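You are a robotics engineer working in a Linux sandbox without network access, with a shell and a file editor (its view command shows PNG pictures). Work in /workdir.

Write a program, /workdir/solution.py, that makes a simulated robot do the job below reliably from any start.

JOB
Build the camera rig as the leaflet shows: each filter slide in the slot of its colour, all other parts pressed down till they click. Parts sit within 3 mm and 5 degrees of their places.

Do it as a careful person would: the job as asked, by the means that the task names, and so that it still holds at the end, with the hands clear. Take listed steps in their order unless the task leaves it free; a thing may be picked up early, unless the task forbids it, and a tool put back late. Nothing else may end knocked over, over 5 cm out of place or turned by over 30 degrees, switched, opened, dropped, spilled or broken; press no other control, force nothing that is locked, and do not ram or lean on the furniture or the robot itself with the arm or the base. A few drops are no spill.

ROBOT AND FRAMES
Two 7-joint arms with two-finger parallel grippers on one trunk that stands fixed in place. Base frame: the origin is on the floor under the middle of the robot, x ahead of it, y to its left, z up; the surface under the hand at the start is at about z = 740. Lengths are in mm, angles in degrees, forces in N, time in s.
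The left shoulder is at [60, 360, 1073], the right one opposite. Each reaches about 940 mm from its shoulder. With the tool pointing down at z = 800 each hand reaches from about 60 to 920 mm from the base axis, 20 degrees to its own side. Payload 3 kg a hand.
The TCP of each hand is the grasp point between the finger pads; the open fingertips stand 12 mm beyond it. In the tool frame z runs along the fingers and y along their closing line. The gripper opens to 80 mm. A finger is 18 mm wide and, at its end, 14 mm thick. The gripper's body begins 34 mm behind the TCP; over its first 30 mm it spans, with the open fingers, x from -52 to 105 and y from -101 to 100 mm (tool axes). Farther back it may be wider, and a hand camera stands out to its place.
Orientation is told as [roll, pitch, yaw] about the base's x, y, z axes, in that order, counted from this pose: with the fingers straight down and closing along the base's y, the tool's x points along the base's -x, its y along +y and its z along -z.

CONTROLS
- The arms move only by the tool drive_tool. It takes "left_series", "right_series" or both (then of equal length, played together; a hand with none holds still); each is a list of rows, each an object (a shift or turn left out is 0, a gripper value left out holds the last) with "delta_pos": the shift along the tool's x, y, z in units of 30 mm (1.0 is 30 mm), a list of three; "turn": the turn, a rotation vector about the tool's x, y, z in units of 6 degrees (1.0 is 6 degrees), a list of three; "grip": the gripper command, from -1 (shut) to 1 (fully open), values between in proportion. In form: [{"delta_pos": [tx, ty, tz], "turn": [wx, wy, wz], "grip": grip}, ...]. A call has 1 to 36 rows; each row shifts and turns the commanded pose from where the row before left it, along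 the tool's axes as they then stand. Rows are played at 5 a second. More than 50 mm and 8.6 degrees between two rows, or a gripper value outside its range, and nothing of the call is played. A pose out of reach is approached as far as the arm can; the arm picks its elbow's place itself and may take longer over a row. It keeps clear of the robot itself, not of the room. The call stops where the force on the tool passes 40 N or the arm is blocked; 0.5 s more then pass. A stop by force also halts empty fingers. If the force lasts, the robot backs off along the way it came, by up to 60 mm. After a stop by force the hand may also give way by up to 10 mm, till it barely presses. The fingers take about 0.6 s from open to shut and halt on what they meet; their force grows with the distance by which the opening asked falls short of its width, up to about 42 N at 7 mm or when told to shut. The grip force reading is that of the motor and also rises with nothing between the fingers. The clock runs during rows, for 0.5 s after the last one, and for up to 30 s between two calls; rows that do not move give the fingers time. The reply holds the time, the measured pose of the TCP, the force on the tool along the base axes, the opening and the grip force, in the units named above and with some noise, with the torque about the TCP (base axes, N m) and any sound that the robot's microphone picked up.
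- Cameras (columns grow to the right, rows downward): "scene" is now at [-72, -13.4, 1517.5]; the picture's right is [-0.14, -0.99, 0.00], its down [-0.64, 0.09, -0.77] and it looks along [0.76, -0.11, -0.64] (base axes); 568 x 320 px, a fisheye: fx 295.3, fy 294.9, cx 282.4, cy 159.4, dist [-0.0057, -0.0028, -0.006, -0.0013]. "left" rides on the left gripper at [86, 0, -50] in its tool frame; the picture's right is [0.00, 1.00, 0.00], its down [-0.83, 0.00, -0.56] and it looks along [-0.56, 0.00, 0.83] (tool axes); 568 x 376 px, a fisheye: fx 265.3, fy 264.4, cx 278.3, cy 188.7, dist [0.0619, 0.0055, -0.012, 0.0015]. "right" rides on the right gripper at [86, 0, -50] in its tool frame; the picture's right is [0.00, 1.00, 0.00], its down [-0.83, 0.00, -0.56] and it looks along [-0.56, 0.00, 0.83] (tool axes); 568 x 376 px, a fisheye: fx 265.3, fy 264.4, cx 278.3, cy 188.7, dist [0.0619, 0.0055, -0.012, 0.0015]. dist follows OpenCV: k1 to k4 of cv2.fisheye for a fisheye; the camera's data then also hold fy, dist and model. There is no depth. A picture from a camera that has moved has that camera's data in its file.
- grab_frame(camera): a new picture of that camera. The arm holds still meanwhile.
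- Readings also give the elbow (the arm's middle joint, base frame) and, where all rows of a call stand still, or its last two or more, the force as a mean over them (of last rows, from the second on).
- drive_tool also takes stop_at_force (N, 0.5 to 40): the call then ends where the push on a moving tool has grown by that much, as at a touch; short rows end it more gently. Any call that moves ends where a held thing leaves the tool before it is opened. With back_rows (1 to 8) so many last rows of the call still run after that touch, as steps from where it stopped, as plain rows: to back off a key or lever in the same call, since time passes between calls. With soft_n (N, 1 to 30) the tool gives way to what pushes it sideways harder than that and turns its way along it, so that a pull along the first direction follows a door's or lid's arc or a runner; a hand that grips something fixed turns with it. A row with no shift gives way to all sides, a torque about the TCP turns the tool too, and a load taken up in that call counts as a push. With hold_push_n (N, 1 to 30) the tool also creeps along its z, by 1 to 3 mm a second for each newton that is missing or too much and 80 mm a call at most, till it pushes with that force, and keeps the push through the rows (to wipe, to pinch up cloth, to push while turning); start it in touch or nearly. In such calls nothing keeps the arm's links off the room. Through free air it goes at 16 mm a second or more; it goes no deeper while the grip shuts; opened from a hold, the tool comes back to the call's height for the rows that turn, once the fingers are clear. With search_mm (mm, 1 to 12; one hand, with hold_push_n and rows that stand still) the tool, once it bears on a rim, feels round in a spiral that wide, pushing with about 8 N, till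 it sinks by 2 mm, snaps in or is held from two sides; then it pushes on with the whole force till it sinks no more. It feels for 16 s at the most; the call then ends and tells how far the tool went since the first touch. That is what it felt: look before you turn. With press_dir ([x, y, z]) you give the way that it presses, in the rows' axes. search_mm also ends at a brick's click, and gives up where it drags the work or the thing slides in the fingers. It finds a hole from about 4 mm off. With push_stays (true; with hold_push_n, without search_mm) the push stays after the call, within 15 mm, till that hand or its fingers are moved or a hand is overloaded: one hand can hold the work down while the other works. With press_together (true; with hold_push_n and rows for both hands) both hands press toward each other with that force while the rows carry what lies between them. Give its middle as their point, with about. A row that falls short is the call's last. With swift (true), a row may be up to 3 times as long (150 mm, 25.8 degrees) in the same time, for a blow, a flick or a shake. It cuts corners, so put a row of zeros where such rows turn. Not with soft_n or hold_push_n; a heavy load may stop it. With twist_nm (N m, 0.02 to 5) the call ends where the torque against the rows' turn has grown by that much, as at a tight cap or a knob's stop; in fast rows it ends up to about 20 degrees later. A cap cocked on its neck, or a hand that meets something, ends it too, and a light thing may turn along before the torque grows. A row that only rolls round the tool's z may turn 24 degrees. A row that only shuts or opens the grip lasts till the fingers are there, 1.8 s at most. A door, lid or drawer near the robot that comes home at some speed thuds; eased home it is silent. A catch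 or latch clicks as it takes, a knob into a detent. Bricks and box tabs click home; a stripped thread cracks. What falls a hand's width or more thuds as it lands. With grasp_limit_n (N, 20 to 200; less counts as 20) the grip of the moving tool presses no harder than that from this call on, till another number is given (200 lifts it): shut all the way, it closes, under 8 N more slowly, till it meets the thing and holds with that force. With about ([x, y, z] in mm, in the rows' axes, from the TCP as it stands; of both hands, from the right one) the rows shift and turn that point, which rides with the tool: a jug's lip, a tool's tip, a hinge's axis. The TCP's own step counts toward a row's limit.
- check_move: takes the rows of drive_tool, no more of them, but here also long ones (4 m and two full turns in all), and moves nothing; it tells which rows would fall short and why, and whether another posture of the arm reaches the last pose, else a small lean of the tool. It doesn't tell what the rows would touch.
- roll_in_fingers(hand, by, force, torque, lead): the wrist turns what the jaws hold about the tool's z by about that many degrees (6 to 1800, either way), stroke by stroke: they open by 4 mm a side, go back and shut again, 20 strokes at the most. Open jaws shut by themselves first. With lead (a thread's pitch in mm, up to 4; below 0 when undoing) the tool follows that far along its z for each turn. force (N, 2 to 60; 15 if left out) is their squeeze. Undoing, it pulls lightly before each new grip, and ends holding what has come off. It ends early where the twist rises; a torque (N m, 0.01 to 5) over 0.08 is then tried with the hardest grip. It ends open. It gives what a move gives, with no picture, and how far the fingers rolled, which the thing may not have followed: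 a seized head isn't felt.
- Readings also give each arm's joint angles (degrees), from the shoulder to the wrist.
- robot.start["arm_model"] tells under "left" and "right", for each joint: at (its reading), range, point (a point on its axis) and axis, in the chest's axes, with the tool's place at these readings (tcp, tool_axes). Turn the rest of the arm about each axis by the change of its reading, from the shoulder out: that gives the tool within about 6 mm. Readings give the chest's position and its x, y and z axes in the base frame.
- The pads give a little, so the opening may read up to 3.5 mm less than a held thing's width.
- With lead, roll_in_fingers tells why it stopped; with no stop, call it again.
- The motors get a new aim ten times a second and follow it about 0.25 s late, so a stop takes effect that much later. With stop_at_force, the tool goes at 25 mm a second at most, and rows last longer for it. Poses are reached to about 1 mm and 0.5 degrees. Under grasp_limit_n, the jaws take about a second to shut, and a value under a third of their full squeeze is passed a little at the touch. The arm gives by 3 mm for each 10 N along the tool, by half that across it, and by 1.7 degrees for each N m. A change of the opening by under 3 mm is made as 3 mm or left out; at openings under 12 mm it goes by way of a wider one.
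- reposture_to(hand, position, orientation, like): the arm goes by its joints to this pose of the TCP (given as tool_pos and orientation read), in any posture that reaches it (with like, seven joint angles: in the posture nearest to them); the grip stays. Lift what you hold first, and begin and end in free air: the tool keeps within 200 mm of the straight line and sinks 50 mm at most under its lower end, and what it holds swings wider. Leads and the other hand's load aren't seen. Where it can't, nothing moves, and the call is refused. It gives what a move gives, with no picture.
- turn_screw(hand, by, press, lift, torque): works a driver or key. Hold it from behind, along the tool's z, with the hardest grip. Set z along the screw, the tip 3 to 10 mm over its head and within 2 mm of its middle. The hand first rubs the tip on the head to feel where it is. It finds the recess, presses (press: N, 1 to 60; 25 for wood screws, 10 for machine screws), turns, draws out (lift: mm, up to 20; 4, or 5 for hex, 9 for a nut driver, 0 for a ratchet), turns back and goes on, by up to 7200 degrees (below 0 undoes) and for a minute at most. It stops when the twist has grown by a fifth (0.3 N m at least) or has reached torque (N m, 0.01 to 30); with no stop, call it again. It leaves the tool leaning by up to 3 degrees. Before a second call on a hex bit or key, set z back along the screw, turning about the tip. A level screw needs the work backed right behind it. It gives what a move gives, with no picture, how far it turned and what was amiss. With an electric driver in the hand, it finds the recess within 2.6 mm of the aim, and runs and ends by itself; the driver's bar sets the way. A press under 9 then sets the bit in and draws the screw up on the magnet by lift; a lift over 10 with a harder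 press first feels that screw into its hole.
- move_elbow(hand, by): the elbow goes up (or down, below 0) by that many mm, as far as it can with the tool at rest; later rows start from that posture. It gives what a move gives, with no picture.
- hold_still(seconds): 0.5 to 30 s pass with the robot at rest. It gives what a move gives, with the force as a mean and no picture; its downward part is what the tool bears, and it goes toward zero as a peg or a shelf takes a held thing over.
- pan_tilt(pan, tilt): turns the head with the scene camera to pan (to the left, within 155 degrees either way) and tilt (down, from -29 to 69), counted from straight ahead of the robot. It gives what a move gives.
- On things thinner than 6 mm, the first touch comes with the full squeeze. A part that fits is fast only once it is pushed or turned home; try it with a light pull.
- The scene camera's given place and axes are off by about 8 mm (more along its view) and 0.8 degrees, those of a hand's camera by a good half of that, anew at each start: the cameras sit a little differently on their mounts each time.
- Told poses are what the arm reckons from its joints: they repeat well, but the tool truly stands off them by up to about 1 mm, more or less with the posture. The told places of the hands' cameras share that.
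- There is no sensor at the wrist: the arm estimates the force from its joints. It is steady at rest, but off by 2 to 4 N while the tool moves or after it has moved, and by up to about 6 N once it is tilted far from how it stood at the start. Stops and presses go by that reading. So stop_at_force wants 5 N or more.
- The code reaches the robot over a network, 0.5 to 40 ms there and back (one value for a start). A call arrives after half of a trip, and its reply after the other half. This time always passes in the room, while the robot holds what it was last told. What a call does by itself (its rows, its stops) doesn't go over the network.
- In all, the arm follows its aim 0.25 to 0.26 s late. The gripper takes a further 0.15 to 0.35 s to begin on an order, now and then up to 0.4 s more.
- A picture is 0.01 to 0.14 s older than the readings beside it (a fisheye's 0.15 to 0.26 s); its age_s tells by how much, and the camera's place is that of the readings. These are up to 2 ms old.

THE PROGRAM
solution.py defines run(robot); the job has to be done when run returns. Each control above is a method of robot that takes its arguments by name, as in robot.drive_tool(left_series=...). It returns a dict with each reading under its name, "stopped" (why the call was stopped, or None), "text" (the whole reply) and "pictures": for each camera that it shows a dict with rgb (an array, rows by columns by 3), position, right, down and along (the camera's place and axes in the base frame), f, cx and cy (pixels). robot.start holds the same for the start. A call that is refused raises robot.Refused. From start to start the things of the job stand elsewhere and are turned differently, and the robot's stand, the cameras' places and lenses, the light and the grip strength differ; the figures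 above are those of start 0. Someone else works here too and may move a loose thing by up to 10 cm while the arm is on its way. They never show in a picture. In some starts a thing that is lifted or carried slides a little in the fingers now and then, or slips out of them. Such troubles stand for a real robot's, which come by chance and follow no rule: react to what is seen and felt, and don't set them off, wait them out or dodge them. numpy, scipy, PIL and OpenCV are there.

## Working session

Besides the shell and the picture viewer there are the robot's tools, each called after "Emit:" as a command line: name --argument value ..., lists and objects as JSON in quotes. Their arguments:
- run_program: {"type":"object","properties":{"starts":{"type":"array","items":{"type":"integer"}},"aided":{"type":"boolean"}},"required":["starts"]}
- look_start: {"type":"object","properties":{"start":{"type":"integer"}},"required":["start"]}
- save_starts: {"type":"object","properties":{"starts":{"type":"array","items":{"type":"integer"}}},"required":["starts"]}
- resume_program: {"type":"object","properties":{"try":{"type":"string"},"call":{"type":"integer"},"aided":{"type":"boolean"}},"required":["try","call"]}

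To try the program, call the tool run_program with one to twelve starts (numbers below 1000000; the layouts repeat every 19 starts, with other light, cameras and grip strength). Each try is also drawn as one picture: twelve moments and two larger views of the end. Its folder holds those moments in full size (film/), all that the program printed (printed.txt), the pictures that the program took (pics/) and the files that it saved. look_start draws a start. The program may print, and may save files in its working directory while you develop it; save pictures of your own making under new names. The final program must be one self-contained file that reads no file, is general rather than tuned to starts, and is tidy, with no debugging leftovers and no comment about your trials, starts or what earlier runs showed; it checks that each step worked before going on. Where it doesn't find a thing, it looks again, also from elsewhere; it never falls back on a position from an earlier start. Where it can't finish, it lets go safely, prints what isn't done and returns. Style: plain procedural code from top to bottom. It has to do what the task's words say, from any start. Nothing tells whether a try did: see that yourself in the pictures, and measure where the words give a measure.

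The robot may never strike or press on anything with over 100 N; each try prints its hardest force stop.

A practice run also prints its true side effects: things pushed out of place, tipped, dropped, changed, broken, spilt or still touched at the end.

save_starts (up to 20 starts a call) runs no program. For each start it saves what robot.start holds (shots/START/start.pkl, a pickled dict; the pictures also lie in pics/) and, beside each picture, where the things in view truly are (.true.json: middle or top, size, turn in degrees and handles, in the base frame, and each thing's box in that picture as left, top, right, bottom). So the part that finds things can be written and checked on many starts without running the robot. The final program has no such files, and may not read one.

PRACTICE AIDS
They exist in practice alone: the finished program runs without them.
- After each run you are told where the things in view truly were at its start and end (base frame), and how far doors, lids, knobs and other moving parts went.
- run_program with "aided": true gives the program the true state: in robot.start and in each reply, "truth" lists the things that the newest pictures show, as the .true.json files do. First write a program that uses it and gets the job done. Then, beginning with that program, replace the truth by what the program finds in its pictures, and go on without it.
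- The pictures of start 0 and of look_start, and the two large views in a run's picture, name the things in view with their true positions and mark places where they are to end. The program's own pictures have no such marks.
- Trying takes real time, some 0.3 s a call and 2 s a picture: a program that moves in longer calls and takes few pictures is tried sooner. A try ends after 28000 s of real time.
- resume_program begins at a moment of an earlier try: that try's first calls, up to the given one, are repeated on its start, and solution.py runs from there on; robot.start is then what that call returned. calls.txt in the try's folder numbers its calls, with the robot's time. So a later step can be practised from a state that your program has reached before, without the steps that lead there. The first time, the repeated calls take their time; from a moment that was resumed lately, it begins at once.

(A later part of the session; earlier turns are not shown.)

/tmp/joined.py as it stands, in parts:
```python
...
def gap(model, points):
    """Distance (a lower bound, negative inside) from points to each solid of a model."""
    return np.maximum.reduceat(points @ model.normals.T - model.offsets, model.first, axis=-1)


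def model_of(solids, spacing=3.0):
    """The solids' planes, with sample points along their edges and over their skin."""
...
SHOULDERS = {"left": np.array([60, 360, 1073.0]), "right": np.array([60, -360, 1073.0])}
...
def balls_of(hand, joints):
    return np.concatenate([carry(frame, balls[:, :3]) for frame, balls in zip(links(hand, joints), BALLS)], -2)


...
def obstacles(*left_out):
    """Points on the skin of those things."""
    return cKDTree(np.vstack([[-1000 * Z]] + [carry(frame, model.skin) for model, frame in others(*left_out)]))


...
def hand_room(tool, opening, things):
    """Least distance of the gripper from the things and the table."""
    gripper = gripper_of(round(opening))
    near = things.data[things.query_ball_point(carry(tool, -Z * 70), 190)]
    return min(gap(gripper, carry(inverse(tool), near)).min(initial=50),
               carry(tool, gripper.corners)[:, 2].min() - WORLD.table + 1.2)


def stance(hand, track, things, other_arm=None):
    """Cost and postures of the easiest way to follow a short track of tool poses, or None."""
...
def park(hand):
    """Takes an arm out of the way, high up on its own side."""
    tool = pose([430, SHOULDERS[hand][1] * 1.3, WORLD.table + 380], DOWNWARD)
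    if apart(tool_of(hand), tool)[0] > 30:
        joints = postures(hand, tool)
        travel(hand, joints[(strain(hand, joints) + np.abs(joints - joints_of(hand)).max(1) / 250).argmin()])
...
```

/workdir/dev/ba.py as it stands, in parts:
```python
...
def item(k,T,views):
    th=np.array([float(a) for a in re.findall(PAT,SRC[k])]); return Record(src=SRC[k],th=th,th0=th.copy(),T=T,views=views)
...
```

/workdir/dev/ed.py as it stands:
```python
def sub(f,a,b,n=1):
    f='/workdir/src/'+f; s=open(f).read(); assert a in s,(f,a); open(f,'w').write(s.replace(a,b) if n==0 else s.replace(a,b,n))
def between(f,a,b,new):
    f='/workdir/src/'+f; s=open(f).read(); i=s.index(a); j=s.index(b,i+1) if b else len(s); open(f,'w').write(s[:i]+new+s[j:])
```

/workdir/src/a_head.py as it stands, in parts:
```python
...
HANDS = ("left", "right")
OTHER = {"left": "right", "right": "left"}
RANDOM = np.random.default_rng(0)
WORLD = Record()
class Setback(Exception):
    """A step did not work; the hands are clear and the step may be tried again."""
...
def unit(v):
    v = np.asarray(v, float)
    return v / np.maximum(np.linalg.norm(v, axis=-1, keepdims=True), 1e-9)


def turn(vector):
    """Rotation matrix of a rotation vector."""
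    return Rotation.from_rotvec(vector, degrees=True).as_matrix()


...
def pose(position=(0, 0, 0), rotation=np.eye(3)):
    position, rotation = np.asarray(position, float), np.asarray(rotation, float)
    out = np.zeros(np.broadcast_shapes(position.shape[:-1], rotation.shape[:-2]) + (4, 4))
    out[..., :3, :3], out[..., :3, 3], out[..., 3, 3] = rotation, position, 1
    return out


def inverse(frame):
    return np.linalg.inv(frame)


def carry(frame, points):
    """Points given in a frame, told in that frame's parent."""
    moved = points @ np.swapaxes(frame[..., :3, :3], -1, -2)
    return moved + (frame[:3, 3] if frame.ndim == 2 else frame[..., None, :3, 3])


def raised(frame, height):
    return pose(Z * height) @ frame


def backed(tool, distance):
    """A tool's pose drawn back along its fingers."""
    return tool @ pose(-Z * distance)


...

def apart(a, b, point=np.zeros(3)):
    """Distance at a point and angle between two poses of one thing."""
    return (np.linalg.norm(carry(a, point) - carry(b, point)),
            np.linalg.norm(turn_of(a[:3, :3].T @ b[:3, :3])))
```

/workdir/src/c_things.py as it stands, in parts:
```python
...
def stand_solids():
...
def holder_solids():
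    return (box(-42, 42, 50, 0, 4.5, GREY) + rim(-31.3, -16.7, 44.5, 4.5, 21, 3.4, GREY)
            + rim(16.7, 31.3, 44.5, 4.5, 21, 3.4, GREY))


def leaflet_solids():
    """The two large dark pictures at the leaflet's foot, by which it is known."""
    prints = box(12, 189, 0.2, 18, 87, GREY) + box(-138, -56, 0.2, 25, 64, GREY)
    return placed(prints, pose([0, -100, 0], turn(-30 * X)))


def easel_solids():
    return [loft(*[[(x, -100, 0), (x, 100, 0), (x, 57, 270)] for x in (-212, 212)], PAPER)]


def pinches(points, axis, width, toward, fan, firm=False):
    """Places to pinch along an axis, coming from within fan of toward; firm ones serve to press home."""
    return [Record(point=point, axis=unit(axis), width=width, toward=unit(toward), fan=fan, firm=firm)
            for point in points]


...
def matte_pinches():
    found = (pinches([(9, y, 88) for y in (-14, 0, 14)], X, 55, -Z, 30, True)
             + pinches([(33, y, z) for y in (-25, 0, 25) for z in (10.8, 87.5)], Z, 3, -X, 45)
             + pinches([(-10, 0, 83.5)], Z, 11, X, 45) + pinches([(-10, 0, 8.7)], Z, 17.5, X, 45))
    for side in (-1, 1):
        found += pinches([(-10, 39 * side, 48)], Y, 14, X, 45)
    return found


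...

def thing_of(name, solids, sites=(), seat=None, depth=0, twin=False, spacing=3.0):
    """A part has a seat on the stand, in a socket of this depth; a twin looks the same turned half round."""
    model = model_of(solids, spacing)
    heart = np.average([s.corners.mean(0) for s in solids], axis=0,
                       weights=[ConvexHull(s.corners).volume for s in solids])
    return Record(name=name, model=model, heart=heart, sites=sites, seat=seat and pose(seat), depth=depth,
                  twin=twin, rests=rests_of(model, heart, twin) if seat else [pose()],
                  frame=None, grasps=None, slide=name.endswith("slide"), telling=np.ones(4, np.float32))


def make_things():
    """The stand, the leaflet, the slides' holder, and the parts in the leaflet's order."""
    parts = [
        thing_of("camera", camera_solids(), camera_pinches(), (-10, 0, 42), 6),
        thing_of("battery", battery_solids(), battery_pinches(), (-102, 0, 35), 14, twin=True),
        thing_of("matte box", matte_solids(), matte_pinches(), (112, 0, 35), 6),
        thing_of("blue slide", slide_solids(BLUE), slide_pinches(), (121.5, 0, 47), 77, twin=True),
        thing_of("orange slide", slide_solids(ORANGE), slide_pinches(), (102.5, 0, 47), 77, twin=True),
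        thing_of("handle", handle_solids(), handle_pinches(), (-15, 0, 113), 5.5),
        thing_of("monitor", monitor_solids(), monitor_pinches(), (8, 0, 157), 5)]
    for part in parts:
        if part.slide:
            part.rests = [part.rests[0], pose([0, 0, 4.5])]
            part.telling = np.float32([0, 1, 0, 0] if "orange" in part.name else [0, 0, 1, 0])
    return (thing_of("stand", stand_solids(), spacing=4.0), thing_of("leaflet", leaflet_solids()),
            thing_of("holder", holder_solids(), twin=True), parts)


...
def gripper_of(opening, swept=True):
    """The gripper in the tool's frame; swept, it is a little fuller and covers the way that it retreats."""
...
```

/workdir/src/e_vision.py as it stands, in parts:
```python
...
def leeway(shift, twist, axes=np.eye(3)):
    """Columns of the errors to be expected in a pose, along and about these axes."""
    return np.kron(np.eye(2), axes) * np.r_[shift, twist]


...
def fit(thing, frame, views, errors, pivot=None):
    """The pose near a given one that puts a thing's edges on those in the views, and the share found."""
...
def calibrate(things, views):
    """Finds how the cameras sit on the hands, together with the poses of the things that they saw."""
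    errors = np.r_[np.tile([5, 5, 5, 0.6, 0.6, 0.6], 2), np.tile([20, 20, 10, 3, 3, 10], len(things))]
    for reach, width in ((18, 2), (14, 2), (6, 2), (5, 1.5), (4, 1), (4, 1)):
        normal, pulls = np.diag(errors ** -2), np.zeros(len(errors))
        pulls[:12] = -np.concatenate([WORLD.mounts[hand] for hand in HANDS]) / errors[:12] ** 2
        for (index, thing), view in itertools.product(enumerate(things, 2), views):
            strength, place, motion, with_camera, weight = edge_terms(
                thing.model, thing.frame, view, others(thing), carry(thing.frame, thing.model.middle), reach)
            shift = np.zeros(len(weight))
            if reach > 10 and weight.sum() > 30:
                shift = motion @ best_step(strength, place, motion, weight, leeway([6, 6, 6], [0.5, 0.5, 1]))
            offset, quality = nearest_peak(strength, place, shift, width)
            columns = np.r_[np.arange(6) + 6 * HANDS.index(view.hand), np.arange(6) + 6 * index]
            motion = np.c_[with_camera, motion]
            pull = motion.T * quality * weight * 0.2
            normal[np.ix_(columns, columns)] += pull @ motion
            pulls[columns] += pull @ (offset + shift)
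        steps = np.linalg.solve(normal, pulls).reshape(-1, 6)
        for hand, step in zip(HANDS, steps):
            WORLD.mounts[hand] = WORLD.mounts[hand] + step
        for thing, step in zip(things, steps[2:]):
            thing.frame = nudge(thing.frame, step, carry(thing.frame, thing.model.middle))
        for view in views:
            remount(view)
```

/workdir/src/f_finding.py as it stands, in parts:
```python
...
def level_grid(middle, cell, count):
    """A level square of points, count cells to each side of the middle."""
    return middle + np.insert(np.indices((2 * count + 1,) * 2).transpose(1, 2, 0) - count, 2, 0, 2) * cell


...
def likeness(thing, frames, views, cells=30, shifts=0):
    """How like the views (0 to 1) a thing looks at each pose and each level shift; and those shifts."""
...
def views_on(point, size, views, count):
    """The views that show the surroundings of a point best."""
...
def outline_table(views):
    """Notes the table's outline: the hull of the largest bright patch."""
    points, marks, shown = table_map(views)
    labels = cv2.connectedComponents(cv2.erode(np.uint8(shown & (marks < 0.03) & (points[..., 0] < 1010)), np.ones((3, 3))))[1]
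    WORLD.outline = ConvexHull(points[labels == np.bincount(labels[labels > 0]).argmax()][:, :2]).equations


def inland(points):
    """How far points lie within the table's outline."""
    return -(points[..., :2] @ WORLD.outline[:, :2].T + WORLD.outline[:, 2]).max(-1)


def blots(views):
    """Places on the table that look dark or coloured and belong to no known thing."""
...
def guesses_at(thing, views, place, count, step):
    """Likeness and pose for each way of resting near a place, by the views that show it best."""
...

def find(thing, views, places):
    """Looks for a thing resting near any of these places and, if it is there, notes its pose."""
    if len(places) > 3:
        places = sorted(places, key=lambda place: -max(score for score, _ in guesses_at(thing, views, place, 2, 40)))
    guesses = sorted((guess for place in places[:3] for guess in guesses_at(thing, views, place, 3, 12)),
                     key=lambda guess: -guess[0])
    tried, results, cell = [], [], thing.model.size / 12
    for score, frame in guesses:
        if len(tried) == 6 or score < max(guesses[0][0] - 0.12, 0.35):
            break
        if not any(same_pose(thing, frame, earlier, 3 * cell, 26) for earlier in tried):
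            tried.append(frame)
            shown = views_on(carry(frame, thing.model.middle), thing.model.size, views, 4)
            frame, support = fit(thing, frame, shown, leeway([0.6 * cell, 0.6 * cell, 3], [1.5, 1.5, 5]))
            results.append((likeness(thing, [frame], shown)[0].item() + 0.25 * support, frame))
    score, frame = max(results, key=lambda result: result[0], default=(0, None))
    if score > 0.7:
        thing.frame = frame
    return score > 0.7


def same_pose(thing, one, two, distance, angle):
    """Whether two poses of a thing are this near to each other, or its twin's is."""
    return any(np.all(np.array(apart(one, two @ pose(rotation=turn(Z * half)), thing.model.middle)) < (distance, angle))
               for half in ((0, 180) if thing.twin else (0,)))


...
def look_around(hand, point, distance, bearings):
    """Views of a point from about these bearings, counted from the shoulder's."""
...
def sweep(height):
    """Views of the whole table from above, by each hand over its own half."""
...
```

```bash
cd /workdir && python3 - <<'E'
exec(open('dev/ed.py').read())
sub('c_things.py','''def thing_of(name, solids, sites=(), seat=None, depth=0, twin=False, spacing=3.0):
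    """A part has a seat on the stand, in a socket of this depth; a twin looks the same turned half round."""
    model = model_of(solids, spacing)''','''def thing_of(name, solids, sites=(), seat=None, depth=0, twin=False, spacing=3.0, sure=1.25):
    """A part has a seat on the stand, in a socket of this depth; a twin looks the same turned half round.

    A match that scores more than sure counts as the thing.
    """
    model = model_of(solids, spacing)''')
sub('c_things.py','''                  twin=twin, rests=''','''                  twin=twin, sure=sure, rests=''')
sub('c_things.py','''(121.5, 0, 47), 77, twin=True)''','''(121.5, 0, 47), 77, twin=True, sure=0.95)''')
sub('c_things.py','''(102.5, 0, 47), 77, twin=True)''','''(102.5, 0, 47), 77, twin=True, sure=0.95)''')
sub('c_things.py','''    return (thing_of("stand", stand_solids(), spacing=4.0), thing_of("leaflet", leaflet_solids()),
            thing_of("holder", holder_solids(), twin=True), parts)''','''    return (thing_of("stand", stand_solids(), spacing=4.0, sure=1.0), thing_of("leaflet", leaflet_solids(), sure=1.0),
            thing_of("holder", holder_solids(), twin=True, sure=1.05), parts)''')
sub('c_things.py','''        found += pinches([(-10, 39 * side, 48)], Y, 14, X, 45)''','''        found += (pinches([(-10, 39 * side, 48)], Y, 14, X, 45)
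                  + pinches([(35, 55.7 * side, z) for z in (35, 62)], (-13, 17.9 * side, 0), 2.5, (-17.9, -13 * side, 0), 30))''')
between('f_finding.py','def find(','def same_pose','''def find(thing, views, places):
    """Looks for a thing resting near any of these places and, if it is there, notes its pose."""
    if len(places) > 3:
        places = sorted(places, key=lambda place: -max(score for score, _ in guesses_at(thing, views, place, 2, 40)))
    guesses = sorted((guess for place in places[:3] for guess in guesses_at(thing, views, place, 3, 12)),
                     key=lambda guess: -guess[0])
    tried, results, cell = [], [], thing.model.size / 12
    for score, frame in guesses:
        if len(tried) == 8 or score < max(guesses[0][0] - 0.14, 0.35):
            break
        if not any(same_pose(thing, frame, earlier, 3 * cell, 26) for earlier in tried):
            tried.append(frame)
            shown = views_on(carry(frame, thing.model.middle), thing.model.size, views, 4)
            frame, support = fit(thing, frame, shown, leeway([0.6 * cell, 0.6 * cell, 3], [1.5, 1.5, 5]))
            results.append((likeness(thing, [frame], shown)[0].item() + support, frame))
    score, frame = max(results, key=lambda result: result[0], default=(0, None))
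    if score > thing.sure:
        thing.frame = frame
    return score > thing.sure


''')
sub('a_head.py','''def apart(''','''def middle_of(thing):
    return carry(thing.frame, thing.model.middle)


def apart(''')
sub('e_vision.py','carry(thing.frame, thing.model.middle)','middle_of(thing)',0)
open('src/f_finding.py','a').write('''

def find_holder(views):
    """Fits the holder under the slides that stand in it."""
    holder = WORLD.holder
    frames = [part.frame @ pose([x, 0, -4.5]) for part in WORLD.parts for x in (-24, 24)
              if part.slide and part.frame is not None and abs(part.frame[2, 3] - WORLD.table - 4.5) < 8
              and part.frame[2, 2] > 0.95]
    fits = [fit(holder, frame, views_on(frame[:3, 3], 60, views, 4), leeway([2, 2, 1], [1, 1, 2])) for frame in frames]
    holder.frame = max(fits, key=lambda result: result[1], default=(holder.frame,))[0]


def find_missing(views):
    """Looks in these views for each part whose place is not known, the slides and the large ones first."""
    for part in sorted(WORLD.parts, key=lambda part: (not part.slide, -part.model.size)):
        if part.frame is None and not part.built:
            if not part.slide and WORLD.holder.frame is None:
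                find_holder(views)
            find(part, views, blots(views))


def survey():
    """Finds the table, the stand and the leaflet, learns how the cameras sit, then finds the parts."""
    stand, leaflet, views = WORLD.stand, WORLD.leaflet, []
    for height in (450, 400, 520):
        views += sweep(height)
        outline_table(views)
        if all([thing.frame is not None or find(thing, views, blots(views)) for thing in (stand, leaflet)]):
            break
    if stand.frame is None:
        raise Setback("the stand is not to be seen")
    prints, leaflet.model = leaflet.model, model_of(easel_solids(), 8)
    for hand in HANDS[::-1]:
        park(OTHER[hand])
        views += look_around(hand, middle_of(stand), 300, (-80, 0, 80))
    calibrate([stand], views)
    WORLD.table = stand.frame[2, 3]
    find_missing(views)
''')
sub('f_finding.py','prints, leaflet.model = leaflet.model, model_of(easel_solids(), 8)','leaflet.model = model_of(easel_solids(), 8)')
sub('c_things.py','frame=None, grasps=None,','frame=None, built=False, grasps=None,')
open('src/g_planning.py','w').write('''

# ---------------------------------------------------------------- planning

APPROACH = 90


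def grasps_of(part):
    """All ways to hold a part: the tool's pose in the part's frame, and the openings that clear the part."""
    if part.grasps is None:
        part.grasps = []
        for site, flip in itertools.product(part.sites, (1, -1)):
            lever = np.linalg.norm(np.cross(part.heart - site.point, site.axis))
            for angle in range(-min(site.fan, 165), site.fan + 1, 15):
                along, across = turn(site.axis * angle) @ site.toward, site.axis * flip
                tool = pose(site.point, np.c_[np.cross(across, along), across, along])
                skin = carry(inverse(tool), part.model.skin)
                openings = [opening for opening in (min(round(site.width) + 22, 80), round(site.width) + 11)
                            if gap(gripper_of(opening), skin).min() > 2.5]
                if openings:
                    part.grasps.append(Record(tool=tool, width=site.width, openings=openings, firm=site.firm,
                                              cost=(lever / 40) ** 2))
    return part.grasps


def hold_at(hand, frame, grasp, things, lift):
    """How well a hand can hold a part at a pose, come and go along its fingers, and lift it; or None."""
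    tool = frame @ grasp.tool
    if tool[2, 2] > -0.45:
        return None
    room, opening = max((min(hand_room(tool, opening, things), 9), opening) for opening in grasp.openings)
    way = room > 2.2 and stance(hand, [backed(tool, APPROACH), tool, raised(tool, lift)], things)
    if not way:
        return None
    cost = way.cost + grasp.cost + 4 * (1 + tool[2, 2]) + 3 / (room - 1) + 0.5 * (opening < grasp.width + 15)
    return Record(hand=hand, frame=frame, grasp=grasp, opening=opening, joints=way.joints, cost=cost)


def picks_of(part):
    """The holds in which a resting part can be taken; a grasp too deep for the table is made shallower."""
    things, found = obstacles(part), []
    for grasp in grasps_of(part):
        tool = part.frame @ grasp.tool
        lowest = carry(tool, gripper_of(grasp.openings[-1]).corners)[:, 2].min() - WORLD.table
        back = np.clip((1.3 - lowest) / max(-tool[2, 2], 0.1), 0, 10.5)
        grasp = Record(**{**vars(grasp), "tool": backed(grasp.tool, back), "cost": grasp.cost + back / 6})
        found += [hold_at(hand, part.frame, grasp, things, 60) for hand in HANDS]
    return sorted(filter(None, found), key=lambda hold: hold.cost)


def seats_of(part):
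    """The poses in which a part is built in."""
    return [WORLD.stand.frame @ part.seat @ pose(rotation=turn(Z * half)) for half in (0, 180)[:1 + part.twin]]


def between_hands(one, two):
    """Least distance between two grippers that hold one part."""
    return min(gap(gripper_of(a.opening), carry(inverse(a.grasp.tool) @ b.grasp.tool, gripper_of(b.opening).skin)).min()
               for a, b in ((one, two), (two, one)))


def free_spots(part, radius):
    """Points of the table before the robot, the emptiest and most central first."""
    spots = level_grid(np.array([560, 0, WORLD.table]), 40.0, 8).reshape(-1, 3)
    room = np.minimum(cKDTree(obstacles(part).data[:, :2]).query(spots[:, :2])[0], inland(spots) - 40)
    cost = np.maximum(radius - room, 0) / 25 + ((spots - [520, 0, WORLD.table]) ** 2).sum(1) / 220 ** 2
    return [(spots[i], room[i]) for i in np.argsort(cost)]


def meeting_of(part, give, take, things):
    """A pose in the air, low over a free spot, at which a part passes well from one hold to the other; or None."""
    inward = [unit([0.25, -np.sign(SHOULDERS[hold.hand][1]) * 0.7, -0.67]) for hold in (give, take)]
    facing = Rotation.align_vectors(np.vstack([inward, X * 0.01]), [give.grasp.tool[:3, 2], take.grasp.tool[:3, 2],
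                                                                    X * 0.01])[0].as_matrix()
    spots, found = free_spots(part, 90)[:12], []
    for trial in range(60):
        spot, height = spots[RANDOM.integers(len(spots))][0], RANDOM.uniform(110, 200 + 2 * trial)
        rotation = turn(RANDOM.normal(size=3) * [12, 30, 15] * min(trial / 10, 1.5)) @ facing
        frame = pose(spot + Z * height, rotation) @ pose(-part.model.middle)
        ways, other_arm = [], None
        for hold in (give, take):
            tool = frame @ hold.grasp.tool
            way = hand_room(tool, 80, things) > 30 and stance(hold.hand, [tool, backed(tool, APPROACH)], things, other_arm)
            if way:
                ways.append(way)
                other_arm = balls_of(hold.hand, way.joints[0])
            else:
                break
        if len(ways) == 2 and things.query(carry(frame, part.model.corners))[0].min() > 40:
            found.append(Record(frame=frame, give=ways[0].joints[0], take=ways[1].joints[1],
                                cost=ways[0].cost + ways[1].cost + height / 150))
        if len(found) == 8:
            break
    return min(found, key=lambda meeting: meeting.cost, default=None)


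def route(part, picks):
    """The best way from one of these holds to the part's seat, directly or by way of the other hand; or None."""
    things, seats, lift = obstacles(part), seats_of(part), part.depth + 45
    pairs = [(pick, hold_at(pick.hand, seat, pick.grasp, things, lift)) for pick in picks for seat in seats
             if pick.grasp.firm]
    for hand in {OTHER[pick.hand] for pick in picks}:
        settings = [hold_at(hand, seats[0], grasp, things, lift) for grasp in grasps_of(part) if grasp.firm]
        pairs += [(pick, setting) for pick in picks for setting in settings if pick.hand != hand]
    ranked = sorted(((pick.cost + setting.cost + 5 * (pick.hand != setting.hand), pick, setting)
                     for pick, setting in pairs if setting), key=lambda entry: entry[0])
    best, meetings = None, 0
    for cost, pick, setting in ranked:
        if best and (cost > best.cost - 0.3 or meetings > 8):
            break
        meeting = None
        if pick.hand != setting.hand:
            room = between_hands(pick, setting)
            cost += 12 / max(room, 1)
            if room < 5 or (best and cost > best.cost):
                continue
            meeting, meetings = meeting_of(part, pick, setting, things), meetings + 1
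            cost += max(meeting.cost - 3, 0) if meeting else np.inf
        if cost < (best.cost if best else np.inf):
            best = Record(pick=pick, setting=setting, meeting=meeting, cost=cost)
    return best
''')
E
cat shots/9/pics/*scene*.true.json | head -c 1500; ls shots/9/pics; cat dev/tab.py
```

```text
{"time_s": 0.0, "things": [{"name": "camera table stand", "centre": [624.0, -23.0, 764.0], "size": [300.0, 116.0, 49.0], "yaw": 117.0, "tilt": 0, "foot_top_z": [740.0, 789.0], "box": [223, 188, 311, 244]}, {"name": "orange filter slide", "centre": [792.0, -411.0, 794.0], "size": [6.0, 80.0, 98.0], "yaw": -56.0, "tilt": 0, "foot_top_z": [745.0, 843.0], "box": [352, 157, 371, 180]}, {"name": "blue filter slide", "centre": [766.0, -371.0, 794.0], "size": [6.0, 80.0, 98.0], "yaw": -56.0, "tilt": 0, "foot_top_z": [745.0, 843.0], "box": [345, 162, 363, 185]}, {"name": "box camera", "centre": [505.0, 235.0, 768.0], "size": [150.0, 56.0, 77.0], "yaw": 88.0, "tilt": 90, "foot_top_z": [740.0, 796.0], "box": [167, 226, 216, 255]}, {"name": "block battery", "centre": [676.0, 344.0, 758.0], "size": [36.0, 52.0, 70.0], "yaw": -112.0, "tilt": 90, "foot_top_z": [740.0, 776.0], "box": [158, 196, 182, 217]}, {"name": "matte box", "centre": [471.0, -313.0, 767.0], "size": [55.0, 116.0, 89.0], "yaw": -170.0, "tilt": 90, "foot_top_z": [740.0, 795.0], "box": [339, 218, 382, 255]}, {"name": "carrying handle", "centre": [937.0, 316.0, 756.0], "size": [94.0, 34.0, 49.0], "yaw": -115.0, "tilt": 90, "foot_top_z": [735.0, 777.0]}, {"name": "field monitor", "centre": [761.0, -264.0, 751.0], "size": [92.0, 26.0, 71.0], "yaw": -179.0, "tilt": 94, "foot_top_z": [735.0, 766.0], "box": [316, 175, 337, 193]}]}000_left.json
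000_left.png
000_left.true.json
000_right.json
000_right.png
000_right.true.json
000_scene.json
000_scene.png
000_scene.true.json
import json,glob,pickle
import numpy as np, cv2
for s in range(19):
    T={}
    for c in ['scene','left','right']:
        for t in json.load(open(f'shots/{s}/pics/000_{c}.true.json'))['things']:
            T[t['name']]=t
    d=pickle.load(open(f'shots/{s}/start.pkl','rb'))
    print('---',s,d['left_tool_pos'],d['right_tool_pos'],d['head pan, tilt'],d['chest position'])
    for n in sorted(T):
        t=T[n]; print('   %-22s'%n,t['centre'],t['size'],t['yaw'],t['tilt'],t['foot_top_z'],{k:v for k,v in t.items() if k not in('name','centre','size','yaw','tilt','foot_top_z','box')} or '')
ims=[pickle.load(open(f'shots/{s}/start.pkl','rb'))['pictures']['scene']['rgb'] for s in range(19)]
ims.append(ims[0]*0)
for k in range(2):
    sub=ims[k*10:k*10+10]
    sub+= [ims[-1]]*2
    M=np.vstack([np.hstack(sub[i*3:i*3+3]) for i in range(4)])
    cv2.imwrite(f'dev/m{k}.png',M[:,:,::-1])
```

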